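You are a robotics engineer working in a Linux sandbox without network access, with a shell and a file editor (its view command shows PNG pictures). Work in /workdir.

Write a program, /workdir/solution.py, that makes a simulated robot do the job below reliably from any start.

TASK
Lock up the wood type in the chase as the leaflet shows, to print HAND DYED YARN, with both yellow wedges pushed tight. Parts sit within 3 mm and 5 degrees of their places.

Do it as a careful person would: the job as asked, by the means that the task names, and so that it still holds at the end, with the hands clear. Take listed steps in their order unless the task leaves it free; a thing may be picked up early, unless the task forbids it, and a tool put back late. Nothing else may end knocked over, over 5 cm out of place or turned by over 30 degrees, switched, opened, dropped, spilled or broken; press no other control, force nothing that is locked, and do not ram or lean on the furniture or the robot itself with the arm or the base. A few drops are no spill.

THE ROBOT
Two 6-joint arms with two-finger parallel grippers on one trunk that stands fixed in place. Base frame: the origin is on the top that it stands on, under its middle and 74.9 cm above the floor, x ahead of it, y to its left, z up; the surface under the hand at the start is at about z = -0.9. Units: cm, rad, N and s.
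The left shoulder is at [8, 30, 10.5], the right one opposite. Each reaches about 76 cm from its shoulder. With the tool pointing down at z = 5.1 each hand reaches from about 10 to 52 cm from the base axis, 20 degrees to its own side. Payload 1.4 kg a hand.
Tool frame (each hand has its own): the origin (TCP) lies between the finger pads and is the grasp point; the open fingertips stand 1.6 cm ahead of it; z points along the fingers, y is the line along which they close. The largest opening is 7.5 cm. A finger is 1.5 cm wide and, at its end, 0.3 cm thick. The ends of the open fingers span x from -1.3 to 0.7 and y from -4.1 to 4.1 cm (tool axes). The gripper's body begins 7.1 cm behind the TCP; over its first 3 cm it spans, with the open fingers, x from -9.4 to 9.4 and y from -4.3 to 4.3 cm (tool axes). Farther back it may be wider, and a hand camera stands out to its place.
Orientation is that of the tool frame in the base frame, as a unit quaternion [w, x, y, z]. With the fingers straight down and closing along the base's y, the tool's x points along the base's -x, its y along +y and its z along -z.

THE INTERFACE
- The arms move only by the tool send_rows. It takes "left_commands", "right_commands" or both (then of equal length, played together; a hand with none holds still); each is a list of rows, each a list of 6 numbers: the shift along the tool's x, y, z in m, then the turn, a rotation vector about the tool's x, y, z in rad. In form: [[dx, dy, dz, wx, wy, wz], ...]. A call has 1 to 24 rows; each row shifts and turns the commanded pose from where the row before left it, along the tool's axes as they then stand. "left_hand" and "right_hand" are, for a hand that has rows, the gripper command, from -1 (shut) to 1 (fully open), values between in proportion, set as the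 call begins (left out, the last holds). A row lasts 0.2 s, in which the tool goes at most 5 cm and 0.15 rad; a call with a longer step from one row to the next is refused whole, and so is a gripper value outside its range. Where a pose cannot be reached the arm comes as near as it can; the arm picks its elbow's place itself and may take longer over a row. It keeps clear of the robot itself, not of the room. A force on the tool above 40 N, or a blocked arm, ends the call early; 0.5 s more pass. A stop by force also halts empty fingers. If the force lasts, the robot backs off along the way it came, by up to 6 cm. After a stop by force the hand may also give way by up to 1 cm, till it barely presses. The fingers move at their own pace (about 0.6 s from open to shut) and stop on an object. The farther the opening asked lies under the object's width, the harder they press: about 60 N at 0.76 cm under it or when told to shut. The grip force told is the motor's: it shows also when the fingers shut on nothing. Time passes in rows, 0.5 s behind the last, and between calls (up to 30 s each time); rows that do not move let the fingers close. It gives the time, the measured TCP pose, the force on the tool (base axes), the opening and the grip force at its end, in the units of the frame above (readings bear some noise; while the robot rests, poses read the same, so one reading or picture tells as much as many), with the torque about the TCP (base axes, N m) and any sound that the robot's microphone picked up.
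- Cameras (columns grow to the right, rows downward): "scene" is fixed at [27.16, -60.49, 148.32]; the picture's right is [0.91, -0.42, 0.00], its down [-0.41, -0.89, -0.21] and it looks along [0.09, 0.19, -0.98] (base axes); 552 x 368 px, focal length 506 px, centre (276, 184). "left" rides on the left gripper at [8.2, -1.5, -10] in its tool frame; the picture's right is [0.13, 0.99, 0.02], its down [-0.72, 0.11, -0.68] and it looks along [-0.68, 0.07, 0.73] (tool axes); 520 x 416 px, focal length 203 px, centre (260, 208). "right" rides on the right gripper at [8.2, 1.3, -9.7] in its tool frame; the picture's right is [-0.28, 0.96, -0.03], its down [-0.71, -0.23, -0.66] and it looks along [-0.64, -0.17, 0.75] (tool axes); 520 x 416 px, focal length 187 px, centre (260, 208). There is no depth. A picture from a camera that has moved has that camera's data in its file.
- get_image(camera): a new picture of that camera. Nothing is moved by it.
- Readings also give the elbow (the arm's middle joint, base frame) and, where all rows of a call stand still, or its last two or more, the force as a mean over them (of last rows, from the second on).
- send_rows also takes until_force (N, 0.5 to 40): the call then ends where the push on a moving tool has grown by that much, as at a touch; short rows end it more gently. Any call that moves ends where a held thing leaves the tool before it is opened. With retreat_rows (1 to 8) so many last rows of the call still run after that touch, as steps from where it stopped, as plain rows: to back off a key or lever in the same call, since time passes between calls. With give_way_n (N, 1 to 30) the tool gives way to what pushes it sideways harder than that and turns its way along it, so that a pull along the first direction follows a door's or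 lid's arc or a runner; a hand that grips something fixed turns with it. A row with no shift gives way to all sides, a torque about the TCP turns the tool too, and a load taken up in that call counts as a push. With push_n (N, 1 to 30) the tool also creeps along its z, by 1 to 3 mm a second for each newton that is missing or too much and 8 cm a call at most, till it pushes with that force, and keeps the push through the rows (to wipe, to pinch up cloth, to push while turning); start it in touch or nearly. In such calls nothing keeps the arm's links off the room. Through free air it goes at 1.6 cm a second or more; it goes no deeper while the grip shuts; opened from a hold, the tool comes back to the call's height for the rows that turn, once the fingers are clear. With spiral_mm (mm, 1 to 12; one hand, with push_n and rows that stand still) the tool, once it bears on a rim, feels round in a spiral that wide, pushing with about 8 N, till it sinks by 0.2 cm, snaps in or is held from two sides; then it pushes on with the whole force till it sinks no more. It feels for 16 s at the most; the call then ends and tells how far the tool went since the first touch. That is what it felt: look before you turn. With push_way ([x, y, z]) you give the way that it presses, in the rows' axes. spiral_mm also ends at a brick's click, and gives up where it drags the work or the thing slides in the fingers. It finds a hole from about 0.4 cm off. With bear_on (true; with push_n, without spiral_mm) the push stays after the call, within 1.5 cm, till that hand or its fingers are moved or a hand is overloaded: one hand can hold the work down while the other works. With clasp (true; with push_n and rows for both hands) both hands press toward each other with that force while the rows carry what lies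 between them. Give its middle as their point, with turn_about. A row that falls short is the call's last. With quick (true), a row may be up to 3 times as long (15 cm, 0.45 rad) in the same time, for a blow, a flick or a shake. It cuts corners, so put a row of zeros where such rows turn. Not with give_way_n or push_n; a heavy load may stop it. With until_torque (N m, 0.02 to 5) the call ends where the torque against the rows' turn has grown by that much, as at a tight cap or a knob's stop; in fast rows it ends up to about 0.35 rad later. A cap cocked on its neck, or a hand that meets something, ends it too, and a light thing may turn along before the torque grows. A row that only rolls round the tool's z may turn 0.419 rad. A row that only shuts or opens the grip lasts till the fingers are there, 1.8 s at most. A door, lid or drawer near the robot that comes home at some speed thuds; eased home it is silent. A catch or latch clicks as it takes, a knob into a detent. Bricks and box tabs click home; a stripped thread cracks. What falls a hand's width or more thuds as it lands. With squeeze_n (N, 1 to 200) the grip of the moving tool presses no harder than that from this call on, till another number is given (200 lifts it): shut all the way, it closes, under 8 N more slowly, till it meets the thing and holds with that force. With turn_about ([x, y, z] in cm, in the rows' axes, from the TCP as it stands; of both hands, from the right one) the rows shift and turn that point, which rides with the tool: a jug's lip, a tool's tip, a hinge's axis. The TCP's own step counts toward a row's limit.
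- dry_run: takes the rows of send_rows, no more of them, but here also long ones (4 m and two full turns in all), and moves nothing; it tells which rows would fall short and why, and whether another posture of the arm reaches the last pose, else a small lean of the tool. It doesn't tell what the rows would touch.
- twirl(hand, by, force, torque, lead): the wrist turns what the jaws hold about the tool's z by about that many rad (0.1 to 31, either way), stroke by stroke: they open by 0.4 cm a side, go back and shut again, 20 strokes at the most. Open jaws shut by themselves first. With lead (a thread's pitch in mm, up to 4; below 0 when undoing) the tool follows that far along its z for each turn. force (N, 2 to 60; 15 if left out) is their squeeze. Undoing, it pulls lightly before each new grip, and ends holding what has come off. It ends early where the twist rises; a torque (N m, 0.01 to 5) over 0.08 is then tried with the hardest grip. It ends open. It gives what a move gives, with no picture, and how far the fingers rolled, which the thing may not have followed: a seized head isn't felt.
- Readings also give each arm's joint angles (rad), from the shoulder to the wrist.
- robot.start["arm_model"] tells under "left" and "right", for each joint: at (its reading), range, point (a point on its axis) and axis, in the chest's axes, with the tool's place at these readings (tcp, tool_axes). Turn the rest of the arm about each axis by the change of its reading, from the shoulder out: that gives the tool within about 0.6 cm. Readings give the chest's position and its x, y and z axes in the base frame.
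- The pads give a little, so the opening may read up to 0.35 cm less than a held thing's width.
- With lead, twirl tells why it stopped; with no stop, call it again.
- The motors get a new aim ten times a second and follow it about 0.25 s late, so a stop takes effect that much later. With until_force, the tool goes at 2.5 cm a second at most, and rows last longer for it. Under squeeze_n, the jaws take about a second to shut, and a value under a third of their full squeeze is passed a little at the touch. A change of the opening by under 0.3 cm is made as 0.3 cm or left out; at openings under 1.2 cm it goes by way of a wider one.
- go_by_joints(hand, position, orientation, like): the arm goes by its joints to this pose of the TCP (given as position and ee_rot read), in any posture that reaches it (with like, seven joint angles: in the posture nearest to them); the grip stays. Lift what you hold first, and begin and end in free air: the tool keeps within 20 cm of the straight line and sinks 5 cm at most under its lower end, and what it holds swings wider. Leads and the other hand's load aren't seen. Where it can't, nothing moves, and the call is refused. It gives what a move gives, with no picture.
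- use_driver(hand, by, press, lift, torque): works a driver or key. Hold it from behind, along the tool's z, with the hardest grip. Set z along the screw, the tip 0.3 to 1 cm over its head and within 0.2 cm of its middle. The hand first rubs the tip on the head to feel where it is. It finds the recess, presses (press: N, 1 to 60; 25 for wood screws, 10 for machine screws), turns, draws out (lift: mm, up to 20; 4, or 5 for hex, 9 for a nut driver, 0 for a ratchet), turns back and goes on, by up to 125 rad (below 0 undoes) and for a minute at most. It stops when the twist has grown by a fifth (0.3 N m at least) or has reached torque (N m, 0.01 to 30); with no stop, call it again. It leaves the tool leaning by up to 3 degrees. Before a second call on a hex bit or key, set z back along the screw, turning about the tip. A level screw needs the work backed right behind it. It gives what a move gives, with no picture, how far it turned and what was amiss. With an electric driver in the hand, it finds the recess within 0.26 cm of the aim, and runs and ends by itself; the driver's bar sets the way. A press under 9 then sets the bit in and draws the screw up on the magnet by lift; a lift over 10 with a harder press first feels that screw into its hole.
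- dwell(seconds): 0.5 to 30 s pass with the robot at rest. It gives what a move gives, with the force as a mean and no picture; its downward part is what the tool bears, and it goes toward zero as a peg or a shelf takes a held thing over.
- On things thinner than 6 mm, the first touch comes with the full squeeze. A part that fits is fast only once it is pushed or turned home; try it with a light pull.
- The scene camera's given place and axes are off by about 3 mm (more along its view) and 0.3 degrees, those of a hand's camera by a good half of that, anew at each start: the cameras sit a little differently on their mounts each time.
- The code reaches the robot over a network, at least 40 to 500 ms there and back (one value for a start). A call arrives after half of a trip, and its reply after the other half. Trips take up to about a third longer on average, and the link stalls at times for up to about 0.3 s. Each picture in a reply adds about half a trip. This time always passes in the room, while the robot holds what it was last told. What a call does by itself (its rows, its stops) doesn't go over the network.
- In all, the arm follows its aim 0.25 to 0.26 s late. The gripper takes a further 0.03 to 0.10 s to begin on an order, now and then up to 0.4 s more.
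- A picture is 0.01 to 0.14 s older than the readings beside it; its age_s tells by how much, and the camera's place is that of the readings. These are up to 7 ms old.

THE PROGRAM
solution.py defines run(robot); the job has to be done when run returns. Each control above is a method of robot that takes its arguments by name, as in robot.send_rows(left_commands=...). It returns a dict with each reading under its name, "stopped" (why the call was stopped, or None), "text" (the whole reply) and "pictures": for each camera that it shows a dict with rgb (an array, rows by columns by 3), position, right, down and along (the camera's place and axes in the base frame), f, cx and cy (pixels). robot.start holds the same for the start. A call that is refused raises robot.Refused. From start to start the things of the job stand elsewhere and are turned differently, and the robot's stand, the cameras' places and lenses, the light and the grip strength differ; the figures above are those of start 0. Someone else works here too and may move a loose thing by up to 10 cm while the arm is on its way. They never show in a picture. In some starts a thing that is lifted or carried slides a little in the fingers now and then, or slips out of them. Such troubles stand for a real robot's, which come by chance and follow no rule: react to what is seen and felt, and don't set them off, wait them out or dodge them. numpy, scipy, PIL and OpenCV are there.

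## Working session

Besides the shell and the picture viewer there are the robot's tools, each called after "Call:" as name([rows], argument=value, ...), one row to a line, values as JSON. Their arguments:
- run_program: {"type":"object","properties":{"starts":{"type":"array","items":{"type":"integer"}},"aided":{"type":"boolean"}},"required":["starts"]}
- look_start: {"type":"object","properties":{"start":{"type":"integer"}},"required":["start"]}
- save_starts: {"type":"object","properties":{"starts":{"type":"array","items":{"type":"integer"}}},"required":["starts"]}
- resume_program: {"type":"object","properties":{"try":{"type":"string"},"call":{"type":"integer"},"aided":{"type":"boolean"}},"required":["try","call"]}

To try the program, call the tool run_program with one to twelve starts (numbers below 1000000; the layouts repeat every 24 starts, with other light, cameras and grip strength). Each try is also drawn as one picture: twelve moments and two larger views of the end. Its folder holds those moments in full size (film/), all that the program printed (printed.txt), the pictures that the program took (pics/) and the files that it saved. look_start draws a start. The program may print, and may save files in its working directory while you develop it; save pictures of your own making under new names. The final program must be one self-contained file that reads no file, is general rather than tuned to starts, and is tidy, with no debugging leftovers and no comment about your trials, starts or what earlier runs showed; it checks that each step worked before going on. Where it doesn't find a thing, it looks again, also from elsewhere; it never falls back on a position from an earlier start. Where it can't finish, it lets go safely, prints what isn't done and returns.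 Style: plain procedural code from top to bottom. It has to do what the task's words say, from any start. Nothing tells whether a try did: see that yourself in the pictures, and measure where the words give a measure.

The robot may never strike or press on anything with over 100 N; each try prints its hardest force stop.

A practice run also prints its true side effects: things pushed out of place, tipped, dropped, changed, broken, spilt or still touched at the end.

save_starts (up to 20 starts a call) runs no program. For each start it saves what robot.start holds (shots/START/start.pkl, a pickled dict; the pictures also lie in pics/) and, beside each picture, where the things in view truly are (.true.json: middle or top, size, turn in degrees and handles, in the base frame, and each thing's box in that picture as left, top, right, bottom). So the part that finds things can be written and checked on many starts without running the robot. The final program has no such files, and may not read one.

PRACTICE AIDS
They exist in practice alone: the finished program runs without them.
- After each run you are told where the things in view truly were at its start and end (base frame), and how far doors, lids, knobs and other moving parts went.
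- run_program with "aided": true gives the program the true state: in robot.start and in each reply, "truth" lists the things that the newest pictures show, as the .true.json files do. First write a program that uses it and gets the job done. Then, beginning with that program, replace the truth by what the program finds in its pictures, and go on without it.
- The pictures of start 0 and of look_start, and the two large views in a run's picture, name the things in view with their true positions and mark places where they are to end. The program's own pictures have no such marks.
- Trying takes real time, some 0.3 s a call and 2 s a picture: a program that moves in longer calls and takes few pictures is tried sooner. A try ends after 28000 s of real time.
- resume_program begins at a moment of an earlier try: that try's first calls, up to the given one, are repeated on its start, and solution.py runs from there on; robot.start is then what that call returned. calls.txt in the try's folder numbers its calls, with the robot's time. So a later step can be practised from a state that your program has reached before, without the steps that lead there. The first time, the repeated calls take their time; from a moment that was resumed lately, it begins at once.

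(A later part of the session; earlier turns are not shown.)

```bash
cd /workdir && cat src/p7_survey.py
```

```text
# ---------------------------------------------------------------- finding the leaflet and the chase

def leaflet_pairs(margin):
    """Pairs of points on and beside the leaflet, of which the first is the whiter."""
    panels = [(u, v) for u in (0.135, 0.375, 0.615, 0.855) for v in (0.43, 0.725)] + [(0.255, 0.16), (0.735, 0.16)] * 2
    pairs = [[(u + side, v), (u, v)] for u, v in panels for side in (0.105, -0.105)]
    du, dv = margin / LEAFLET_WIDTH, margin / LEAFLET_HEIGHT
    pairs += [[(t, dv), (t, -dv)] for t in np.linspace(0.05, 0.95, 10)]
    for t in np.linspace(0.05, 0.95, 5):
        pairs += [[(du, t), (-du, t)], [(1 - du, t), (1 + du, t)], [(0.5 + t / 2, 1 - dv), (0.5 + t / 2, 1 + dv)]]
    u, v = np.reshape(pairs, (-1, 2)).T
    return apply(spin(0, -LEAFLET_LEAN), np.c_[(u - 0.5) * LEAFLET_WIDTH, 0 * u, v * LEAFLET_HEIGHT])


def chase_pairs(margin):
    """Pairs of points beside and on the chase, of which the first is the brighter."""
    pairs = []
    for edge in edge_points(rectangle(*OUTSIDE), 2.5, 0, 0, 0, 0):
        pairs += [[edge[:2] + margin * edge[2:4], edge[:2] - depth * edge[2:4]] for depth in (margin, 5)]
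    pairs += [[(x, 10.2), (x + 7 * np.sign(x), 10.2)] for x in (-2.6, -2.2, -1.3, -0.5, 0.5, 1.3, 2.2, 2.6)]
    return np.c_[np.reshape(pairs, (-1, 2)), np.full(2 * len(pairs), 1.3)]


def soften(view):
    return Record(frame=camera_frame(view), f=view.f, centre=view.centre,
                  image=cv2.GaussianBlur(view.image, (0, 0), 1.3))


def pair_scores(views, channel, points, poses):
    """How clearly the pairs differ in one colour, for each pose (x, y, yaw, size)."""
    frames = shift(0, 0, job.x[LEVEL]) @ at_spot(poses) @ scaled(poses[:, 3])
    contrasts = sightings = 0
    for view in views:
        values = sample(view.image, pixels(view, inverse(view.frame) @ frames, points))
        bright, dark = values[:, ::2], values[:, 1::2]
        seen = np.minimum(bright[..., 3], dark[..., 3]) > 0.99
        contrasts = contrasts + seen * np.tanh((bright[..., channel] - dark[..., channel]) / 0.35)
        sightings = sightings + seen
    return 2 * (contrasts / np.maximum(sightings, 1)).mean(1) / (1 + (sightings > 0).mean(1))


def refine_pose(views, channel, pairs, pose, margin):
    """Climbs to the pose at which the pairs differ most."""
    for step in (1, 1, 0.6, 0.6, 0.3, 0.3, 0.15, 0.1):
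        poses = pose + lattice(*[[-1, 0, 1]] * 4) * [1, 1, 0.05, 0.04] * step
        poses[:, 3] = np.clip(poses[:, 3], 0.88, 1.14)
        pose = poses[pair_scores(views, channel, pairs(max(margin, step)), poses).argmax()]
    return pose


def likely_poses(views, channel, pairs, middle, reach, turn=360):
    """The poses round a middle at which the pairs differ most, and their scores."""
    best = []
    for yaw in np.radians(np.arange(0, turn, 7.5)):
        poses = lattice(middle[0] + spread(reach[0], 2), middle[1] + spread(reach[1], 2), [yaw], [0.97, 1.07])
        scores = pair_scores(views, channel, pairs(1.3), poses)
        best.append((scores.max(), poses[scores.argmax()]))
    best.sort(key=lambda entry: -entry[0])
    poses = np.array([refine_pose(views, channel, pairs, pose, 0.5) for _, pose in best[:15]])
    return poses, pair_scores(views, channel, pairs(0.5), poses)


def find_leaflet(scenes, close_views):
    """The leaflet's pose. As an arm may hide much of it, it also counts that the hands' cameras show it, and that it
    faces something like the chase."""
    poses, scores = likely_poses(scenes, 2, leaflet_pairs, (48, 0), (42, 74))
    scores = scores + 0.7 * pair_scores(close_views, 2, leaflet_pairs(2), poses)
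    fronts = lattice(spread(12, 2), spread(12, 2), np.arange(0, 1.5, 0.13))
    aside = 0.03 * np.maximum(length(fronts[:, :2]) - 6, 0)
    for i, pose in enumerate(poses):
        chases = np.c_[spot_of(at_spot(pose) @ shift(0, -21) @ at_spot(fronts)), np.ones(len(fronts))]
        scores[i] += 0.7 * (pair_scores(scenes, 0, chase_pairs(1.3), chases) - aside).max()
    return poses[scores.argmax()]


FEET = [rectangle(7.4, 20.4) + [6, 30], rectangle(7.4, 20.4) + [6, -30], rectangle(9, 9)]


def set_fixtures(margin):
    """The solids that stay where they are: the leaflet with its prop, and the robot's feet."""
    width, height = LEAFLET_WIDTH * job.leaflet[3] + 3 * margin, LEAFLET_HEIGHT * job.leaflet[3] + 2 * margin
    depth = height * np.sin(LEAFLET_LEAN) + 1
    board = prism(rectangle(width, depth) + [0, depth / 2], -1, height * np.cos(LEAFLET_LEAN))
    board[0] = [0, -np.cos(LEAFLET_LEAN), np.sin(LEAFLET_LEAN), -margin]
    feet = [prism(foot, -1, 2.1) for foot in FEET]
    job.fixtures = np.array([board @ inverse(shift(0, 0, job.x[LEVEL]) @ at_spot(job.leaflet))] + feet)


# ---------------------------------------------------------------- finding the parts

def mosaic(views, top):
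    """The edges of several views on one level plane, and the frame of its first pixel."""
    nadirs = np.round(apply(inverse(table_frame()), np.array([view.frame[:3, 3] for view in views]))[:, :2]).astype(int)
    corner, side = nadirs.min(0) - 30, 60 * GRAIN + 1
    total = np.zeros((*(np.ptp(nadirs, axis=0)[::-1] * GRAIN + side), 3), np.float32)
    aside = np.linspace(-30, 30, side) ** 2
    for view, nadir in zip(views, nadirs):
        flat = flatten(view, table_frame() @ shift(*nadir), top, 30)
        height = flat.eye[2] - top
        weight = np.clip((view.f * height / (height ** 2 + aside + aside[:, None]) - 2.7) / 4, 0, 1)
        column, row = (nadir - nadirs.min(0)) * GRAIN
        total[row:row + side, column:column + side] += np.dstack([flat.field[..., 2:], flat.free]) * weight[..., None]
    return total[..., :2] / (total[..., 2:] + 0.1), table_frame() @ shift(*corner)


def proposals(views, shapes, taken):
    """The frames at which the top face of one of the shapes fits, outside the taken outlines, best first."""
    fields = {}
    for top in {shape.top for shape in shapes}:
        field, frame = mosaic(views, top)
        for outline in taken:
            cv2.fillConvexPoly(field, np.round((grown(outline, 0.35) - frame[:2, 3])
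                                               * GRAIN / job.x[SIZE]).astype(np.int32), 0)
        fields[top] = cv2.GaussianBlur(field, (0, 0), 0.8)
    radius = max(length(shape.outline).max() for shape in shapes)
    half = int(radius * GRAIN) + 1
    best, best_yaw = np.zeros((2, field.shape[0] - 2 * half, field.shape[1] - 2 * half), np.float32)
    for shape in shapes:
        edges = shape.edges[shape.edges[:, 5] > 0]
        doubled = (edges[:, 2] + 1j * edges[:, 3]) ** 2
        weights = 1 - (doubled * doubled.mean().conjugate()).real * (radius < 4)
        for yaw in np.linspace(0, shape.period, int(shape.period * radius / 0.55), endpoint=False):
            points, normals = (edges[:, [0, 2]] + 1j * edges[:, [1, 3]]).T * np.exp(1j * yaw)
            kernel = np.zeros((2 * half + 1, 2 * half + 1, 2), np.float32)
            np.add.at(kernel, tuple(np.round(np.array([points.imag, points.real]) * GRAIN + half).astype(int)),
                      np.c_[(normals ** 2).real, (normals ** 2).imag] * weights[:, None] / weights.sum())
            scores = cv2.matchTemplate(fields[shape.top], kernel, cv2.TM_CCORR)
            best_yaw[scores > best] = yaw
            best = np.maximum(best, scores)
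    rows, columns = np.nonzero((best == cv2.dilate(best, np.ones((21, 21)))) & (best > 0.14))
    spots = np.c_[(columns + half) / GRAIN, (rows + half) / GRAIN, best_yaw[rows, columns]]
    return frame @ at_spot(spots[np.argsort(-best[rows, columns])[:300]])


def mean_colour(view, to_camera, points, unshaded=False):
    values = sample(view.image, pixels(view, to_camera, points))
    weights = values[:, 3] * np.exp(3 * unshaded * values[:, 0])
    return weights @ values[:, :3] / (weights.sum() + 1e-9)


def tint_misfit(kind, colour, around):
    low, high = TINTS["letter" if kind in LETTERS else kind.split()[0]]
    tint = np.r_[colour[0], -np.diff(colour), (colour - around) @ [[1, 1], [0, 0], [0, -1]]]
    return min(0.7 * abs(tint - np.clip(tint, low, high)).sum(),
               0.02 if colour[2] > -0.1 else 0.08 if colour[1] > -0.1 else 0.25)


def oddness(kind, spot):
    """What speaks against a find: lying far from the chase, or being a block when all letters are known."""
    far = length(spot[:2] - job.middle) - 48
    return 0.015 * max(far, 0) + 0.1 * ("block" in kind and sum(thing.kind in LETTERS for thing in job.things) >= 14)


def close_ups(views, frame, shape):
    """The views that show the surroundings of a frame, flattened, latest first."""
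    flats = []
    for view in views[::-1]:
        grain = sharpness(view, frame)
        if grain > 3 and sample(view.image, pixels(view, inverse(view.frame) @ frame, shape.face))[:, 3].mean() > 0.45:
            flat = flatten(view, frame, shape.top, abs(shape.outline).max(0) + 5)
            flat.view, flat.weight = view, min(grain / 4 - 0.6, 1.3)
            flats.append(flat)
    return flats[:3] + sorted(flats[3:], key=lambda flat: -flat.weight)[:4]


def second_opinion(flat, kind, spot, score):
    """What to add to a match's score. A stick's edges end, unlike those of the table or of a patch of light.
    A letter stands on a block, which is yellower than its face."""
    shape = SHAPES[kind]
    if kind in FAMILIES[1]:
        return min(0.65 * score - match_scores(flat, shape, spot_of(at_spot(spot) @ shift([-6, 6])))[0].max(), 0)
    if kind not in LETTERS:
        return 0
    sides = np.repeat([0.22, -0.22], len(shape.edges))
    edges = np.tile(shape.edges, (2, 1))
    points = apply(at_spot(spot), np.c_[edges[:, :2] + sides[:, None] * edges[:, 2:4], 0 * sides])
    yellow = sample(flat.image, points[:, :2] * GRAIN + flat.half) @ [1, 0, -1, 0]
    block = match_scores(flat, shape.block, spot[None])[0][0]
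    return 0.15 * min(unit(yellow - yellow.mean()) @ unit(sides) - 0.5, 0.25) + 0.3 * min(block - 0.35, 0.1)


def evidence(flats, kind, spot):
    """How well all the close-ups, and the latest alone, show a part near a spot."""
    shape, frame, results = SHAPES[kind], flats[0].frame, []
    ring = np.c_[shape.edges[:, :2] + 2 * shape.edges[:, 2:4], np.ones(len(shape.edges))]
    for flat in flats:
        found, score, share = best_match(flat, shape, spot[None],
                                         edges_in_view(flat.view, shape, frame @ at_spot(spot))[1])
        to_camera = inverse(flat.view.frame) @ frame @ at_spot(found)
        results.append([max(2 * share - 0.9, 0) * flat.weight, score + second_opinion(flat, kind, found, score), *found,
                        *mean_colour(flat.view, to_camera, shape.face),
                        *mean_colour(flat.view, to_camera, ring, kind == "dark taper")])
    weights, values = np.array(results)[:, 0] + 1e-9, np.array(results)[:, 1:]
    finds = []
    for shares in (weights, np.clip(2.2 - np.cumsum(weights) + weights, 0, weights)):
        weight, mean = shares.sum(), shares @ values / shares.sum()
        spot = spot_of(frame @ at_spot(mean[1:4]))
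        score = mean[0] * weight / (weight + 0.05) - tint_misfit(kind, mean[4:7], mean[7:]) - oddness(kind, spot)
        finds.append(Record(kind=kind, spot=spot, weight=weight, score=score))
    return finds


def identify(flats, kinds):
    """Which of the kinds the close-ups show best, and by how much it leads the next kind or way round. The latest
    close-ups alone may decide, as the part may be new there."""
    guesses = []
    for kind in kinds:
        shape = SHAPES[kind]
        radius = length(shape.outline).max()
        for turn in np.arange(0, shape.period - 1, np.pi if radius > 4 else np.pi / 2):
            wide = 1.5 if radius > 4 else 1
            spots = lattice(spread(0.24 * radius * wide, 0.33 * wide), spread(0.2 * radius * wide, 0.28),
                            turn + spread(0.9 / radius * wide, 0.46 / radius))
            total = sum(flat.weight * np.multiply(*match_scores(flat, shape, spots)) for flat in flats)
            guesses.append((total.max(), kind, spots[total.argmax()]))
    guesses.sort(key=lambda guess: -guess[0])
    always, lately = (sorted(finds, key=lambda find: -find.score)
                      for finds in zip(*(evidence(flats, kind, spot)
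                                         for _, kind, spot in guesses[:5 + len(kinds) // 4])))
    best, *others = lately if lately[0].score * lately[0].weight / 2.2 - 0.15 > always[0].score else always
    rivals = [find.score for find in others if best.kind in NEEDED or find.kind in NEEDED]
    best.lead, best.outline = best.score - max(rivals, default=0), footprint(best.kind, best.spot)
    best.others = others
    return best


def footprint(kind, spot, margin=0):
    return apply(at_spot(spot), np.c_[grown(SHAPES[kind].outline * job.x[SIZE], margin), np.zeros(4)])[:, :2]


def overlap(first, second, share=0.2):
    """Whether more than a share of one of two four-sided outlines lies in the other."""
    if (first.min(0) > second.max(0)).any() or (second.min(0) > first.max(0)).any():
        return False
    u, v = lattice(*[np.linspace(0.04, 0.96, 13)] * 2).T
    blend = np.c_[(1 - u) * (1 - v), u * (1 - v), u * v, (1 - u) * v]
    return any((((blend @ a)[:, None] - b) * outward(b) @ [1, 1] < 0).all(1).mean() > share
               for a, b in ((first, second), (second, first)))


def discover(views, kinds, known):
    """The parts of these kinds that the views show beside the known things, best first."""
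    taken = [footprint(thing.kind, job.x[thing.slot[:3]]) for thing in known] + FEET + job.phantoms
    frames = proposals(views, [SHAPES[kind] for kind in kinds], taken)
    frames = [near for near in frames[distance_to(job.fixtures[0], frames[:, :3, 3]) > -0.5]
              if not any(overlap(footprint(kinds[0], spot_of(near)), other) for other in taken)]
    finds = [identify(flats, kinds) for near in frames[:min(8 + 2 * len(views), 45)]
             if (flats := close_ups(views, near, SHAPES[kinds[0]]))]
    kept = []
    for find in sorted(finds, key=lambda find: -find.score):
        if not any(overlap(find.outline, other) for other in taken):
            # the shadow or the side of another thing can pass for a part
            find.score -= 0.1 * any(overlap(footprint(find.kind, find.spot, 0.5), other, 0.01) for other in taken)
            taken += [find.outline] * int(find.score > 0.4)
            kept.append(find)
    return sorted(kept, key=lambda find: -find.score)


def discover_letters(view):
    """Adds the letters that a view shows for the first time, or more clearly as another letter."""
    sure = [thing for thing in job.things if thing.kind not in LETTERS or thing.seen == job.looks and thing.score > 0.6]
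    matches = []
    for find in discover([view], LETTERS, sure):
        rivals = [thing for thing in job.things if overlap(find.outline, footprint(thing.kind, job.x[thing.slot[:3]]))]
        if find.score > 0.48 and all(find.score > thing.score + 0.02 for thing in rivals):
            for thing in rivals:
                forget(thing)
            thing = new_thing(find.kind, find.spot, 4, find.score)
            matches.append((thing, shape_frame(thing)))
    view.frame = None
    correct(view, matches)
    view.frame = camera_frame(view)


def go_over(views):
    """Learns from views once more, with what is known by now."""
    now = [arm.q for arm in job.arms]
    for view in views:
        note_joints(view.arm, view.q)
        view.frame = None
        take_in(view)
    for arm, q in zip(job.arms, now):
        note_joints(arm, q)


def upright_kind(thing):
    return thing.kind.split(" fallen")[0]


def lacking(kind):
    return NEEDED.count(kind) - sum(upright_kind(thing) == kind for thing in job.things)


def take_stock(views, families=FAMILIES, but=None):
    """Adds the things that the views show beside the known ones. Returns the finds that want a closer look."""
    doubtful = []
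    for kinds in families:
        faint = []
        finds = discover(views, kinds, [thing for thing in job.things if thing is not but])
        sticks = kinds == FAMILIES[1]
        for find in sorted(finds, key=lambda find: -find.score - sticks * 2 * min(find.lead, 0.1)):
            if sticks and lacking(find.kind) <= 0:  # in hard light one stick may look like another
                for other in find.others[::-1]:
                    if lacking(other.kind) > 0 and other.score > max(find.score - 0.15, 0.47):
                        find.kind, find.spot, find.lead = other.kind, other.spot, 0
            wanted = lacking(find.kind) > 0
            sure = find.score > 0.55 and find.weight > 1.2 and find.lead > 0.04
            if wanted:
                well_read = find.kind in LETTERS and len(views) > 22 and find.weight > 3 and find.lead > 0.05
                enough = 0.38 if well_read else 0.45
            else:
                enough = 0.55 if find.kind in NEEDED else 0.37 if find.kind in LETTERS else 0.45
            if find.score > enough and find.weight > 0.4:
                lay(new_thing(find.kind, find.spot, 0.3, find.score), find.spot)
                doubtful += [find] * (not sure and (find.kind in NEEDED or find.kind[0] == "O"))
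            elif find.score > (0.3 if wanted else 0.4):
                faint.append(find)
        doubtful += faint[:2 * sum(lacking(kind) for kind in kinds if lacking(kind) > 0)]
    return sorted(doubtful, key=lambda find: -find.score)


# ---------------------------------------------------------------- looking about

def random_postures():
    """Postures with the hand a little above the parts, to look from or to go by."""
    q = job.chance.uniform([-2.5, -0.6, 0.55, -1.3, -0.7, -1.95], [2.5, 1.5, 2.7, 0.45, 0.7, 1.95], (100000, 6))
    q[:, 3] += np.pi - q[:, 1] - q[:, 2]
    q = q[slack(q) > 0.05]
    hands = links(job.arms[0], q)[3][:, :3, 3]
    far = length(hands[:, :2] - job.arms[0].base[:2, 3]) > 60
    return q[(hands[:, 2] > 9) & (hands[:, 2] < 28) & (far | (job.chance.random(len(q)) < 0.4))]


def view_quality(arm, postures, points):
    """From 0 to about 1.5: how well the arm's camera would show each point from each posture."""
    cameras = true_links(arm, postures, job.x)[3] @ arm.mount
    free = sample(arm.window, pixels(arm.lens, inverse(cameras), points))[..., 0]
    rays = cameras[:, None, :3, 3] - points
    grain = arm.lens.f * rays[..., 2] / (rays ** 2).sum(-1)
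    return free * np.interp(grain, [3.5, 7, 12], [0, 1, 1.5])


def look_from_best(choices):
    """Goes to the best posture that has a clear way and looks. choices holds (arm, postures, their worth)."""
    ranked = []
    for arm, postures, worth in choices:
        worth = (worth * (arm.side * postures[:, 0] > -1.5) * (1 if arm.at_work else 0.6)
                 / (1 + 0.08 * length(postures - arm.q)))
        best = np.argsort(-worth)[:400]
        points, radii = arm_balls(arm, true_links(arm, postures[best], job.x), 7.5)
        safe = (clearance(arm, postures[best], 7.5) > 2.5) & ((points[..., 2] - radii).min(1) > job.x[LEVEL] + 6.5)
        ranked += [(worth[i], arm, postures[i]) for i in best[safe] if worth[i] > 0]
    for _, arm, posture in sorted(ranked, key=lambda entry: -entry[0])[:18:3]:
        try:
            travel(arm, posture, None if arm.held else 7.5)
            return look(arm)
        except Trouble:
            note("look failed")
            recover(arm)
    return None


def look_closely(spot, views=(), apart=8, side=(0, 0, 1), arms=None):
    """A close view of a spot, if there is one, from one side and so far apart from the given views."""
    target = np.r_[spot[:2], job.x[LEVEL] + 2]
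    earlier = np.reshape([view.frame[:3, 3] for view in views], (-1, 3))
    choices = []
    for arm in arms or job.arms:
        eyes = (links(arm, job.postures)[3] @ arm.mount)[:, :3, 3]
        quality = view_quality(arm, job.postures, target + lattice([-3, 0, 3], [-3, 0, 3], [0])).mean(1)
        facing = np.maximum(unit(eyes - target) @ side, 0) ** (3 - 2 * side[2])
        choices.append((arm, job.postures, quality * facing * cdist(eyes, earlier).min(1, initial=apart)))
    return look_from_best(choices)


def read_letter(thing, views):
    """Which letter the views show where a known one lies; None if they do not show that spot."""
    known, flats = job.things, close_ups(views, shape_frame(thing), thing.shape)
    job.things = [other for other in known if other is not thing]
    find = identify(flats, LETTERS) if flats else None
    job.things = known
    return find


def contradicts(find, thing):
    if find is None or find.score < 0.4 or find.lead < 0.06 * (lacking(thing.kind) >= 0):
        return False
    return find.kind != thing.kind or abs(wrap(find.spot[2] - job.x[thing.slot[2]], thing.shape.period)) > 0.6


def read_again(thing):
    """Decides from several sides which letter a block bears, and which way round it lies."""
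    views = []
    for _ in range(3):
        views += filter(None, [look_closely(job.x[thing.slot[:3]], views)])
    find = read_letter(thing, views)
    note("read again", thing.kind, job.x[thing.slot[:3]], find and (find.kind, find.spot, find.score, find.lead))
    if contradicts(find, thing):
        forget(thing)
        thing = new_thing(find.kind, find.spot, 0.3, find.score)
        lay(thing, find.spot)
    thing.certain = True


def scene_view(reply=None):
    """The scene camera's view, new or from a reply, with the arms left out."""
    view = new_view((reply or job.robot.get_image(camera="scene"))["pictures"]["scene"], None)
    free, to_camera = np.ones(view.image.shape[:2], np.uint8), inverse(view.frame)
    for arm in job.arms:
        points, radii = arm_balls(arm, links(arm, arm.q), arm.gap)
        for middle, radius in zip(pixels(view, to_camera, points), view.f * radii / apply(to_camera, points)[:, 2]):
            cv2.circle(free, middle.round().astype(int).tolist(), int(abs(radius)) + 1, 0, -1)
    view.image[..., 3] = free
    return view


def sweep(middle, radius):
    """Yields view after view of the table round a middle, each of what is least seen so far. Places at which the
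    scene camera shows something come first."""
    scene = scene_view()
    colours = scene.image[..., :3]
    busy = length(cv2.GaussianBlur(colours, (0, 0), 1.5) - cv2.GaussianBlur(colours, (0, 0), 5))
    ground = lattice(spread(radius, radius / 14), spread(radius, radius / 14), [0])
    ground = ground[length(ground) <= radius] + [*middle, job.x[LEVEL] + 2]
    behind = (apply(inverse(at_spot(job.leaflet)), ground)[:, 1] > 0) & (distance_to(job.fixtures[0], ground) < 1)
    ground = ground[~behind & (cdist(ground[:, :2], [arm.base[:2, 3] for arm in job.arms]).min(1) < 80)]
    busy = sample(cv2.dilate(busy, np.ones((15, 15)))[..., None], pixels(scene, inverse(scene.frame), ground))[:, 0]
    unseen = np.interp(busy, [0.1, 0.25], [0.15, 1]) / (1 + (length(ground[:, :2] - middle) / (0.85 * radius)) ** 8)
    options = []
    for arm in job.arms:
        postures = job.postures[length(links(arm, job.postures)[3][:, :2, 3] - middle) < 45][:4000]
        options.append((arm, postures, view_quality(arm, postures, ground).clip(0, 1)))
    while view := look_from_best([(arm, postures, quality @ unseen) for arm, postures, quality in options]):
        unseen = unseen * (1 - 0.8 * view_quality(view.arm, view.q[None], ground)[0].clip(0, 1))
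        yield view


def begin(robot):
    job.robot, job.chance, job.looks = robot, np.random.default_rng(0), 0
    job.x, job.cov, job.things = np.zeros(0), np.zeros((0, 0)), []
    job.steps, job.failed, job.phantoms, job.lost = leaflet_steps(), [], [], []
    new_states([-0.45, 1], [0.5, 0.05])
    job.arms = [new_arm("left", 1, robot.start), new_arm("right", -1, robot.start)]
    job.postures = random_postures()
    for arm in job.arms:
        arm.lens = new_view(robot.start["pictures"][arm.name], arm)
        arm.window = cv2.erode(arm.lens.image[..., 3], np.ones((31, 31)), borderValue=0)[..., None]


def label_scores(views, poses):
    """How much redder than the wall beside it the chase's HEAD label would be, for each pose."""
    frames = shift(0, 0, job.x[LEVEL]) @ at_spot(poses) @ scaled(poses[:, 3])
    points = lattice([-2.8, -2, 2, 2.8, -7, -4.6, 4.6, 7], [10.17], [WALL_TOP])
    values = np.array([sample(view.image, pixels(view, inverse(view.frame) @ frames, points)) for view in views])
    redness, seen = values[..., 0] - values[..., 1], values[..., 3].min(2) > 0.99
    contrasts = np.tanh((redness[..., :4].mean(2) - redness[..., 4:].max(2)) / 0.4).clip(0)
    return (contrasts * seen).sum(0) / (seen.sum(0) + 0.5)


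def find_chase(views, middle, reach):
    """The chase's spot: roughly by its dark shape, which a shadow may widen, and then by its label too."""
    poses, scores = likely_poses(views, 0, chase_pairs, middle, (reach, reach), 90)
    x, y, yaw, _ = poses[(scores - 0.01 * length(poses[:, :2] - middle[:2])).argmax()]
    best = []
    for turn in lattice(np.arange(4) * np.pi / 2, spread(0.28, 0.04)).sum(1):
        poses = lattice(x + spread(3.2, 0.4), y + spread(3.2, 0.4), [yaw + turn], [job.x[SIZE]])
        scores = pair_scores(views, 0, chase_pairs(0.5), poses) + label_scores(views, poses)
        best.append((scores.max(), *poses[scores.argmax(), :3]))
    return np.array(max(best)[1:])


def take_bearings(arm, views):
    """Learns an arm's errors. If it has taken few of the views, it adds some of the letters nearest to it."""
    own = [view for view in views if view.arm is arm]
    spots = sorted((job.x[thing.slot[:2]] for thing in job.things), key=lambda spot: length(spot - [30, 30 * arm.side]))
    for spot in spots[:max(5 - len(own), 0)]:
        if view := look_closely(spot, own, 16, arms=[arm]):
            own.append(view)
            views.append(view)
    sight_fingers(arm, [arm.lens] + own)


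def survey():
    """Finds the leaflet, so as to keep clear of it, then the chase and the parts."""
    scenes, close_views = [soften(scene_view(job.robot.start))], [soften(arm.lens) for arm in job.arms]
    job.leaflet = find_leaflet(scenes, close_views)
    set_fixtures(2)
    park_both()
    scenes.append(soften(scene_view()))
    job.leaflet = find_leaflet(scenes, close_views)
    set_fixtures(2)
    front = (at_spot(job.leaflet) @ shift(0, -23))[:2, 3]
    middle = job.middle = find_chase(scenes, front, 20)[:2]
    note("leaflet", job.leaflet, "chase", middle)
    views, round_trip = [], sweep(middle, 55)
    for view in islice(round_trip, 20):
        views.append(view)
        discover_letters(view)
    for arm in job.arms:
        take_bearings(arm, views)
    go_over(views)
    soft = [soften(view) for view in views]
    job.leaflet = refine_pose(soft + scenes, 2, leaflet_pairs, job.leaflet, 0.4)
    set_fixtures(0.5)
    job.chase = new_thing("chase", find_chase(soft + scenes, front, 20), 0.3)
    job.middle = job.x[job.chase.slot[:2]]
    note("leaflet", job.leaflet, "chase", job.x[job.chase.slot[:3]], job.x[:2])
    checked = []
    for attempt in range(5):
        for thing in job.things:
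            if thing is not job.chase:
                forget(thing)
        doubtful = [find for find in take_stock(views) if all(length((find.spot - spot)[:2]) > 3 for spot in checked)]
        note("stock", len(views), [k for k in set(NEEDED) if lacking(k)], [(f.kind, f.spot[:2].round(), round(f.score, 2), round(f.weight, 1), round(f.lead, 2)) for f in doubtful])
        complete = all(lacking(kind) <= 0 for kind in NEEDED)
        go_over(views[-20:])
        if complete and not doubtful or attempt == 4:
            break
        for find in doubtful[:5]:
            checked.append(find.spot)
            for _ in range(2):
                views += filter(None, [look_closely(find.spot, views)])
        views += islice(round_trip, 0 if complete else 6)
    job.easy = easy_ground()
    job.ground = np.vstack([job.x[thing.slot[:2]] for thing in job.things] + FEET)
    note("things", *[f"{t.kind}:{t.score:.2f}" for t in job.things])
```

```bash
cd /workdir && cat src/p9_forme.py
```

```text
# ---------------------------------------------------------------- pushing parts home

SNUG, TIGHT = 4, 16  # the forces on the wedges


def off_place(step, thing):
    """How far a part is from a step's place, along the chase's axes: x, y and yaw."""
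    off = spot_of(inverse(in_chase([*step.spot[:2], 0])) @ thing_frame(thing))
    return np.r_[off[:2], wrap(off[2] - step.spot[2], thing.shape.period)]


def shortfall(step):
    """How far a step's part has yet to be pushed."""
    off = off_place(step, step.thing)[:2]
    return -off @ spin(2, step.spot[2])[:2, 0] if step.kind == "wedge" else (off * [1, -1]).max()


def excess(step):
    """How much more than is accepted a step's part is short of the left wall and the head. Each push that has not
    helped makes more acceptable."""
    off = off_place(step, step.thing)
    return off[:2] * [1, -1] + abs(off[2]) - np.interp(step.pushes, [0, 1, 3, 4, 8], [0.15, 0.22, 0.35, 0.9, 1.7])


def run_up(thing):
    return 0.3 if "taper" in thing.kind else 0.55


def plan_push(thing, way, distance):
    """To push a part one way: the arm, the frame of its shut fingers as they touch, and how far they can go.
    None if they have no room."""
    frame = thing_frame(thing)
    corners = footprint(thing.kind, spot_of(frame))
    side = (outward(corners) @ way).argmin()
    inward, ends = -outward(corners)[side], corners[[side, (side + 1) % 4]]
    half = length(ends[1] - ends[0]) / 2
    face = shift(*ends.mean(0), frame[2, 3]) @ spin(2, np.arctan2(inward[1], inward[0]))
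    levels = [0.55] + [0.95, 1.35] * ("taper" in thing.kind or not thing.seated) + [2.1, 2.6] * ("fallen" in thing.kind)
    yaw, lean, tilt, aside, height = lattice(np.arange(8) * np.pi / 4, [-0.3, -0.15, 0, 0.15, 0.3, 0.45, 0.6],
                                             spread(0.5, 0.17), spread(2, 1) * max(0.25, 0.22 * half), levels).T
    tools = spin(1, -lean) @ spin(0, tilt) @ spin(2, yaw) @ DOWN @ shift(0, 0, -1.5)
    points = apply(tools, SHUT_BALLS[:, :3])
    lift = height * job.x[SIZE] - (points[..., 2] - SHUT_BALLS[:, 3]).min(1)
    heights, fronts = points[..., 2] + lift[:, None], points[..., 0] + SHUT_BALLS[:, 3]
    lead, tip_lead = (np.where(heights < top, fronts, -9).max(1)
                      for top in (thing.shape.top * job.x[SIZE], height[:, None] + 0.65))
    tools = face @ shift(-lead, aside, lift) @ tools
    astray = np.where(heights < height[:, None] + 0.65, abs(points[..., 1] + aside[:, None]), 9).min(1)
    awkward = (3 * np.maximum(lead - tip_lead, 0) + 5 * (height - 0.55) ** 2
               + 2 * lean ** 2 + 3 * tilt ** 2 + 1.2 * abs(np.sin(2 * yaw))
               + 2 * (aside / max(half, 1)) ** 2 + 8 * np.maximum(astray + 0.2 - half, 0) + tried_before(tools))
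    awkward[lead < -1] = np.inf  # the fingertips would pass over the part
    plans = []
    for arm in job.arms:
        costs = awkward + strain(arm, None, shift(*(-run_up(thing) * way)) @ tools, 0) + 2 * (not arm.at_work)
        fair = np.argsort(costs)[:150]
        for far in [distance, *np.arange(1.5, distance - 1.5, 1.5)]:
            total = (costs[fair] + 0.5 * strain(arm, thing, shift(*(far * way)) @ tools[fair], 0)
                     + 2 * (distance - far) ** 0.5)
            plans.append((total.min(), arm, tools[fair[total.argmin()]], far))
    cost, *plan = min(plans, key=lambda plan: plan[0])
    note("push plan", plan[0].name, cost, plan[2])
    return plan if np.isfinite(cost) else None


def get_behind(thing, way, distance):
    """Brings shut fingers down behind a part. Returns the plan for the push, brought up to date."""
    plan, back = plan_push(thing, way, distance), -run_up(thing) * way
    if not plan:
        raise Trouble(f"the fingers find no room beside the {thing.kind}")
    arm, tool, far = plan
    beside = inverse(thing_frame(thing)) @ tool
    travel(arm, reachable(arm, shift(*back, 2.8) @ tool), 0)
    look(arm)
    tool = thing_frame(thing) @ beside
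    descend(arm, shift(*back, 2.2) @ tool, 0.15)
    glide(arm, shift(*back) @ tool, within=0.25)
    return arm, tool, far


def back_off(arm, way):
    tool = shift(*(-0.4 * way)) @ tool_frame(arm)
    glide(arm, shift(0, 0, [0, HOVER]) @ tool, within=np.inf)


def push_home(step, axis):
    """Pushes a part to the left wall (axis 0) or to the head (axis 1), and a little the other way too."""
    homeward = (thing_frame(job.chase)[:2, :2] * [-1, 1]).T
    way, distance = homeward[axis], max((off_place(step, step.thing)[:2] * [1, -1])[axis], 0)
    arm, tool, _ = get_behind(step.thing, way, distance)
    glide(arm, [tool, shift(*((distance + 0.7) * way + 0.35 * homeward[1 - axis])) @ tool], 0.35)
    note("pushed", axis, distance)
    if step.pushes[axis] > 2:
        job.failed.append(tool)
    back_off(arm, way)
    closed = off_place(step, step.thing) * [1 - axis, axis, 0.8]
    job.x[step.thing.slot[:3]] -= thing_frame(job.chase)[:3, :3] @ closed
    loosen(step.thing, 0.2 + 0.2 * distance, 0.2 / length(step.thing.shape.outline).max())
    check_on(arm, step.thing)


def press(arm, line, way, force):
    """Presses the fingertips with a force (x, y, z), keeping them on the line that runs one way through a tool
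    frame. Returns how far along it they are."""
    off = (apply(tool_frame(arm), TIP) - apply(line, TIP))[0]
    astray = off - (off @ way) * way
    q = reachable(arm, shift(*(off - astray)) @ line)
    lead = leverage(arm, q, force - 0.25 * length(force) * np.tanh(astray / 0.5))
    aim = q + arm.bias + lead + FRICTION_LAG * np.tanh(lead * STIFFNESS / length(force) / 10) / 2
    send(arm, [*np.linspace(arm.aim, aim, 4)[1:], aim])
    return (apply(tool_frame(arm), TIP) - apply(line, TIP))[0] @ way


def relax(arm):
    send(arm, np.linspace(arm.aim, arm.q, 5)[1:])


def drive_wedge(step):
    """Pushes a wedge along its wall until it goes no farther under the step's force, bearing down on it so that
    it does not climb. Where the hand lacks room for the whole way, it pushes part of the way."""
    place, wedge = in_chase(step.spot), step.thing
    way = place[:3, 0]
    distance = max((place - thing_frame(wedge))[:3, 3] @ way, 0)
    arm, tool, far = get_behind(wedge, way[:2], distance)
    if far < distance:
        glide(arm, [tool, shift(*(far * way)) @ tool], 0.4)
        back_off(arm, way[:2])
        job.x[wedge.slot[:2]] += (far - 0.4) * way[:2]
        loosen(wedge, 0.4, 0.05)
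        check_on(arm, wedge)
        return
    home = shift(*((place - thing_frame(wedge)) @ [-2.15, 0, 0, 1])[:2]) @ tool
    glide(arm, [tool, shift(*(0.4 * way)) @ home], 0.4)
    for force in [*np.arange(3, step.force, 2.5), step.force]:
        along = press(arm, home, way, force * (way - [0, 0, 0.4]))
        note("press", force, along, apply(inverse(place) @ tool_frame(arm), TIP)[0], place[:3, :3].T @ LOG[-1]["r"][arm.name + "_wrist_force"])
        if along > 0.9:
            break
    relax(arm)
    glide(arm, shift(*((along - 0.9) * way)) @ home, 0.4)
    rise(arm, HOVER)
    job.x[wedge.slot[:3]] = spot_of(shift(*(min(along, 0) * way)) @ place)
    reset_doubt(wedge, [0.3, 0.3, 0.04, 0.12, 0.01, 0.04])
    may_have_slid(way * (0.1 + max(along, 0)) * step.force / TIGHT)
    step.pushes[0] += 1
    step.firm = force > (SNUG + TIGHT) / 2
    check_on(arm, wedge, 1 + (step.force == TIGHT))


def may_have_slid(move):
    """Allows for the whole forme having been pushed along or turned."""
    for share, turn in ((1, 0), (0, length(move) / 20)):
        change = np.zeros(len(job.x))
        for thing in forme():
            x, y = job.x[thing.slot[:2]] - job.x[job.chase.slot[:2]]
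            change[thing.slot[:3]] = share * move + turn * np.array([-y, x, 1])
        job.cov += np.outer(change, change)


def end_lifts(wedge):
    """How far a wedge's two ends stand above the chase's floor."""
    return apply(inverse(in_chase([0, 0, 0])) @ thing_frame(wedge), lattice([-2.15, 2.15], [0], [0]))[:, 2]


def get_on_top(thing, along):
    """Brings shut fingers down to just above a part's top. Returns the arm and the frame in which they touch it."""
    top = apply(shape_frame(thing), np.array([[along, 0, thing.shape.top]]) + [*thing.shape.outline.mean(0), 0])[0]
    yaw, tilt = lattice(spread(3, 0.25), spread(0.6, 0.1)).T
    tools = shift(*top) @ spin(2, yaw) @ DOWN @ spin(1, tilt) @ shift(0, 0, -1.6)
    costs = np.array([strain(arm, thing, tools, 0) + 3 * abs(tilt) + (not arm.at_work) for arm in job.arms])
    if np.isinf(costs.min()):
        raise Trouble(f"the top of the {thing.kind} cannot be reached")
    arm, tool = job.arms[costs.min(1).argmin()], tools[costs.min(0).argmin()]
    travel(arm, reachable(arm, shift(0, 0, 2.5) @ tool), 0)
    descend(arm, shift(0, 0, 0.5) @ tool, 0.15)
    return arm, tool


def tamp(wedge):
    """Presses down a wedge that has climbed."""
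    (arm, tool), down = get_on_top(wedge, 2 * end_lifts(wedge).argmax() - 1), np.array([0, 0, -1.0])
    for force in (3, 8, 14, 20):
        press(arm, tool, down, force * down)
    relax(arm)
    rise(arm, HOVER)
    lay(wedge, job.x[wedge.slot[:3]])


def nudge(thing, tries):
    """Moves a part that is hemmed in to where it has more room: from behind if the fingers fit, else by its top."""
    rim = apply(shape_frame(thing), skin(thing.shape)) * [1, 1, 0] + [0, 0, job.x[LEVEL] + 1.3]
    moves = np.vstack([1.8 * COMPASS, 3 * COMPASS]) @ thing_frame(job.chase)[:3, :3].T
    room = room_around(rim + np.linspace(moves / 3, moves, 3)[:, :, None], 0, [thing])
    merits = job.chance.normal(room.mean((0, 2)) + room[-1].mean(1), 0.01 * min(tries, 5) ** 2)
    moves = moves[np.argsort(-merits), :2]
    for move in 1.8 * unit(moves[:4]):
        if plan_push(thing, unit(move), length(move)):
            arm, tool, far = get_behind(thing, unit(move), length(move))
            glide(arm, [tool, shift(*(far * unit(move))) @ tool], 0.35)
            note("shove", thing.kind, move, far)
            break
    else:
        (arm, tool), move = get_on_top(thing, 0), moves[0]
        note("nudge", thing.kind, move)
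        glide(arm, tool, 0.3, force=(0, 0, -4))
        glide(arm, shift(*move) @ tool, 0.4, force=(0, 0, -4))
    job.failed.append(tool)
    rise(arm, HOVER)
    job.x[thing.slot[:2]] += 0.7 * move
    lose(thing, 1.5)


# ---------------------------------------------------------------- the job

def check_on(arm, thing, count=1, stray=2):
    """Looks at a part so many times, and from elsewhere if need be. One that does not show counts as lost."""
    before, views = job.looks, [look(arm)]
    while len(views) < (count if thing.seen > before else 4) and views[-1]:
        views.append(look_closely(job.x[thing.slot[:3]], views))
    if thing.seen <= before:
        lose(thing, stray)
        raise Trouble(f"the {thing.kind} is gone")


def find_chase_again():
    """Looks for a chase that may have been moved, with what lies in it."""
    spot, before = job.x[job.chase.slot[:3]], job.looks
    views = list(islice(sweep(spot[:2], 20), 4))
    if job.chase.seen <= before:
        move = at_spot(find_chase([soften(view) for view in views + [scene_view()]], spot, 12)) @ inverse(at_spot(spot))
        note("chase moved", spot_of(move @ at_spot(spot)) - spot)
        for thing in forme():
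            job.x[thing.slot[:3]] = spot_of(move @ thing_frame(thing))
            loosen(thing, 0.5, 0.05)
        go_over(views)
    job.chase.misses = 0


def search_for(kind, middle, radius, count, may_have_tumbled, in_chase_too=True):
    """Looks for one more part of a kind, in so many views round a middle. True if it is found."""
    family, lack, known = next(kinds for kinds in FAMILIES if kind in kinds), lacking(kind), len(job.things)
    views, but = list(islice(sweep(middle, radius), count)), job.chase if in_chase_too else None
    for find in take_stock(views, [family], but)[:3] if views else []:
        if lacking(kind) >= lack:
            for _ in range(2):
                views += filter(None, [look_closely(find.spot, views)])
            take_stock(views[-3:], [family], but)
    go_over(views[-5:])
    if may_have_tumbled and kind not in LETTERS and job.things[known:]:
        # On its side a plain block may pass for an upright one, or for another of its family.
        inspect(min(job.things[known:], key=lambda thing: thing.kind != kind), kind)
    return lacking(kind) < lack


def leaflet_steps():
    """The parts in the leaflet's order, with their spots in the chase, whose head is at +y."""
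    steps = []
    (left, foot), (right, head) = -INSIDE / 2, INSIDE / 2
    y = head
    for line in LINES:
        if line != LINES[0]:
            steps.append(("strip", [left + 6.705, y - STRIP_WIDTH / 2, 0]))
            y -= STRIP_WIDTH
        x = left
        for letter in line:
            steps.append((letter, [x + LETTER_WIDTH[letter] / 2, y - LETTER_LENGTH / 2, 0]))
            x += LETTER_WIDTH[letter]
        y -= LETTER_LENGTH
    steps += [("dark taper", [x + 1.553, head - 7.475, -np.pi / 2]), ("red taper", [left + 6.68, y - 1.475, 0]),
              ("wedge", [right - 0.86, head - 7.475, np.pi / 2 - HALF_TAPER]),
              ("wedge", [left + 6.68, foot + 0.86, np.pi + HALF_TAPER])]
    return [Record(kind=kind, spot=np.array(spot), thing=None, done=False, force=SNUG, fetches=0, drags=0, landings=0,
                   stuck=0, inspections=0, pushes=[0, 0], firm=False, doubted=False) for kind, spot in steps]


def loose_parts(step):
    return [thing for thing in job.things if upright_kind(thing) == step.kind
            and not any(thing is other.thing for other in job.steps if other is not step)]


def fetch(step):
    """Takes up the handiest part for a step, or first draws it to where it can be taken."""
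    for _ in range(2):
        for thing in job.things:
            if (not loose_parts(step) and step.kind in LETTERS and thing.kind in LETTERS
                    and lacking(thing.kind) < 0 and not thing.seated):
                read_again(thing)
        if not loose_parts(step):
            for thing in job.things:
                if "taper" in step.kind and "taper" in thing.kind and not thing.seated:
                    forget(thing)
            search_for(step.kind, job.middle, 55, 24, step.fetches > 0, in_chase_too=step.fetches > 0)
    if not loose_parts(step):
        raise GiveUp(f"no {step.kind} is to be seen")
    if any(near_place(step, thing) for thing in loose_parts(step)):
        return
    parts = sorted(loose_parts(step), key=lambda thing: -thing.trust)
    in_the_way = [thing for thing in parts if job.x[thing.slot[3]]]
    parts = in_the_way or parts[:max(len(parts) + min(lacking(step.kind), 0), 1) + step.stuck // 4]
    set_fixtures(max(0.5 - 0.25 * step.stuck, -0.25))
    plans = [(*(plan_pick(step, thing) if thing.kind == step.kind else plan_turn(thing)), thing) for thing in parts]
    cost, arm, hold, easiest, thing = min(plans, key=lambda plan: plan[0])
    if step.kind in FAMILIES[1] and thing.kind != step.kind and not in_the_way and roll_over(thing):
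        return
    if np.isinf(cost) or easiest > 3.5 + step.drags and remoteness(thing_frame(thing)[None, :3, 3]) > 2:
        drag_cost, *plan = min(((*plan_drag(thing), thing) for thing in parts if not job.x[thing.slot[3]]),
                               key=lambda plan: plan[0], default=[np.inf])
        if drag_cost < min(6 + 1.5 * step.stuck, 20):
            note("drag", step.kind, job.x[thing.slot[:3]], easiest, drag_cost, plan[2])
            step.drags += 1
            drag(*plan)
            return
    if np.isinf(cost):
        step.stuck, step.pushes = step.stuck + 1, [0, 0]
        if job.x[thing.slot[3]] or thing.kind != step.kind:
            return nudge(thing, step.stuck)
        raise Trouble(f"the {step.kind} cannot be reached")
    note("fetch", step.kind, job.x[thing.slot[:3]], arm.name, cost, "at", hold[:3, 3], "z", hold[:3, 2], "y", hold[:3, 1])
    step.thing, step.fetches, step.landings, step.pushes = thing, step.fetches + 1, 0, [0, 0]
    take_up(arm, thing, hold)


def near_place(step, thing):
    """Whether a part lies in the chase so that pushing will bring it to a step's place."""
    off = off_place(step, thing)
    return (thing.kind == step.kind and thing.seated and abs(off[2]) < 0.4
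            and length(off[:2]) < (7.5 if step.kind == "wedge" else 2.6))


def advance(step):
    """Does the next thing that a step needs. True when it needs nothing more."""
    if step.thing and step.thing.holder:
        arm = step.thing.holder
        if step.thing.kind != step.kind:
            turn_up(step.thing)
            return False
        deliver(step, step.thing)
        if step.thing.poor_holds and not step.thing.seated and not step.doubted:
            step.doubted = True  # a part that sat badly in the fingers may not lie as it is thought to
            lose(step.thing, 3)
        else:
            check_on(arm, step.thing)
        return False
    step.thing = next((thing for thing in loose_parts(step) if near_place(step, thing)), None)
    if step.thing is None:
        note("off", step.kind, "loose")
        fetch(step)
        return False
    off = off_place(step, step.thing)
    note("off", step.kind, off * [1, 1, 57.3], end_lifts(step.thing) if step.kind == "wedge" else "")
    if step.kind == "wedge":
        if step.pushes[1] < 2 and end_lifts(step.thing).max() > 0.25:
            step.pushes = [0, step.pushes[1] + 1]
            tamp(step.thing)
        elif step.pushes[0] < (3 if shortfall(step) > (0.25 if step.force == TIGHT else 3) else 1):
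            drive_wedge(step)
        else:
            return True
        return False
    if (step.done or not -0.33 < (off[:2] * [1, -1]).min() < 0.6) and step.inspections < 2:
        step.inspections += 1
        inspect(step.thing, step.kind)
    elif excess(step).max() > 0:
        axis = excess(step).argmax()
        step.pushes[axis] += 1
        push_home(step, axis)
    elif step.kind == "dark taper" and step.inspections < 5 and is_perched(step):
        step.inspections += 1
        inspect(step.thing, step.kind)
    else:
        return True
    return False


def regroup():
    """After a trouble, gets the hands clear and checks on whatever is in doubt."""
    for arm in job.arms:
        if arm.held and arm.gap < 0.4:
            thing = arm.held
            let_go(thing)
            lose(thing, 4)
        recover(arm)
        if tool_frame(arm)[2, 3] < job.x[LEVEL] + HOVER + 1:
            rise(arm, job.x[LEVEL] + HOVER + 2.5 - tool_frame(arm)[2, 3])
    if job.chase.misses > 2:
        find_chase_again()
    for thing in job.things:
        if any(step.done and thing is step.thing for step in job.steps):
            continue
        if thing.empty_grips > 1:
            job.phantoms.append(footprint(thing.kind, job.x[thing.slot[:3]]))
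            forget(thing)
        elif thing.misses > 2 and thing is not job.chase and not any(arm.held for arm in job.arms):
            check_on(max(job.arms, key=lambda arm: arm.at_work), thing, stray=0)


def still_done(step):
    return (step.done and any(thing is step.thing for thing in job.things) and near_place(step, step.thing)
            and (step.kind == "wedge" or job.steps[-2].done or excess(step).max() < 0.7))


def next_step():
    return next((step for step in job.steps if not still_done(step)), None)


def carry_out(step):
    """Works at a step until it is done, or, with its part still on the table, an earlier step has come undone."""
    trouble = None
    for _ in range(60):
        try:
            if trouble:
                regroup()
            trouble = None
            find_lost()
            step.done = advance(step)
            begun = step.thing and (step.thing.holder or step.thing.seated)
            if step.done or not begun and next_step() is not step:
                return
        except Trouble as new_trouble:
            trouble = new_trouble
            note("TROUBLE", trouble)
    raise GiveUp(trouble or f"the {step.kind} will not go into its place")


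def lock_up():
    """Puts the parts in, with the wedges snug, and then pushes the wedges tight."""
    for _ in range(2 * len(job.steps)):
        if next_step():
            carry_out(next_step())
        elif job.steps[-1].force < TIGHT:
            for step in job.steps[-2:]:
                step.force, step.done, step.pushes = TIGHT, False, [0, 0]
    for step in job.steps:  # dev
        note("end", step.kind, off_place(step, step.thing) * [1, 1, 57.3], end_lifts(step.thing) if step.kind == "wedge" else "")


def put_aside(arm):
    """Sets down on the table what a hand still holds."""
    for _ in range(4):
        try:
            regroup()
            if arm.held:
                frames, costs = free_frames(arm.held)
                costs = costs + strain(arm, arm.held, frames @ planning_hold(arm.held), arm.gap + 1.5)
                set_down(arm.held, lambda _: shift(0, 0, [0.5, -0.15]) @ frames[costs.argmin()], False)
            return
        except Trouble:
            continue


def run(robot):
    begin(robot)
    try:
        survey()
        lock_up()
    except (GiveUp, Trouble) as reason:
        print("Giving up:", reason)
    for arm in job.arms:
        if arm.held:
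            put_aside(arm)
    park_both()
    for number, step in enumerate(job.steps, 1):
        # Strips and tapers show poorly in the full chase, but the wedges get home only if they are home too.
        if not still_done(step) or step.kind not in FAMILIES[1] and abs(shortfall(step)) > 0.3:
            print(f"Not done: part {number} ({step.kind}) is not in its place.")
        elif step.kind == "wedge" and not step.firm:
            print(f"Not done: part {number} (wedge) is not tight.")
```

```bash
cd /workdir && cat dev/off.py && cat dev/o3.py && cat dev/o1.py
```

```text
# offline replay of a final-build run from its pictures
exec(open('/workdir/dev/h.py').read())
def pictures(run):
    for f in sorted(glob.glob(f'/workdir/runs/{run}/pics/*.json'),key=lambda f:int(os.path.basename(f).split('_')[0])):
        k,cam=os.path.basename(f)[:-5].split('_')
        if int(k): yield int(k),cam,f
def read_pic(f): return {**json.load(open(f)),'rgb':cv2.imread(f[:-4]+'png')[...,::-1].copy()}
def view_of(k,cam,f,gap=7.5):
    arm=job.arms[cam=='right']; p=read_pic(f); note_joints(arm,solve_joints(arm,given_frame(p)@inverse(arm.mount))); arm.gap=gap
    v=new_view(p,arm); v.k=k; return v
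def replay_from(run,first=0,last=9999):
    P=[p for p in pictures(run) if first<=p[0]<=last]; H=iter([p for p in P if p[1]!='scene']); S=iter([p for p in P if p[1]=='scene'])
    def lfb(choices):
        p=next(H,None)
        if p: v=view_of(*p); take_in(v); SEEN.append(v); return v
    def swp(middle,radius):
        while v:=lfb(None): yield v
    g=globals(); g['look_from_best']=lfb; g['sweep']=swp; g['park_both']=lambda:0; g['look_closely']=lambda *a,**k:lfb(None)
    return S
SEEN=[]
def offline_survey(run,last):
    st=pickle.load(open(f"/workdir/shots/{run.split('start')[1]}/start.pkl",'rb')); S=replay_from(run,0,last)
    begin(Record(start=st,get_image=lambda camera:dict(pictures=dict(scene=read_pic(next(S)[2])))))
    survey()
def keep(name):
    pickle.dump(({k:v for k,v in vars(job).items() if k!='robot'},SEEN),open(f'/tmp/{name}.pkl','wb'))
def back(name):
    d,V=pickle.load(open(f'/tmp/{name}.pkl','rb')); vars(job).update(d); SEEN[:]=V
__name__='x'; exec(open('/workdir/dev/o2.py').read())
back('060_start100')
for t in job.things:
    if t.kind in 'HANDYER' or t.kind=='strip': forget(t)
for s in job.steps[:13]:
    sp=spot_of(in_chase(s.spot)); lay(new_thing(s.kind,sp,.1,.7),sp)
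SEEN.clear(); replay_from('060_start100',643,999)
while look_from_best(None): pass
keep('100b')
for a,b in((643,651),(654,662),(654,670),(654,728),(731,806),(810,876)):
    print(a,b)
    try: terms([v for v in SEEN if a<=v.k<=b],'Y',[-11.8,-1,-2.286],'c%d'%b)
    except Exception as e: print('none',repr(e))
exec(open('/workdir/dev/off.py').read())
offline_survey(sys.argv[1],int(sys.argv[2])); keep(sys.argv[1]); print(SEEN[-1].k)
for t in job.things: print(t.kind,job.x[t.slot[:3]],round(t.score,2))
```

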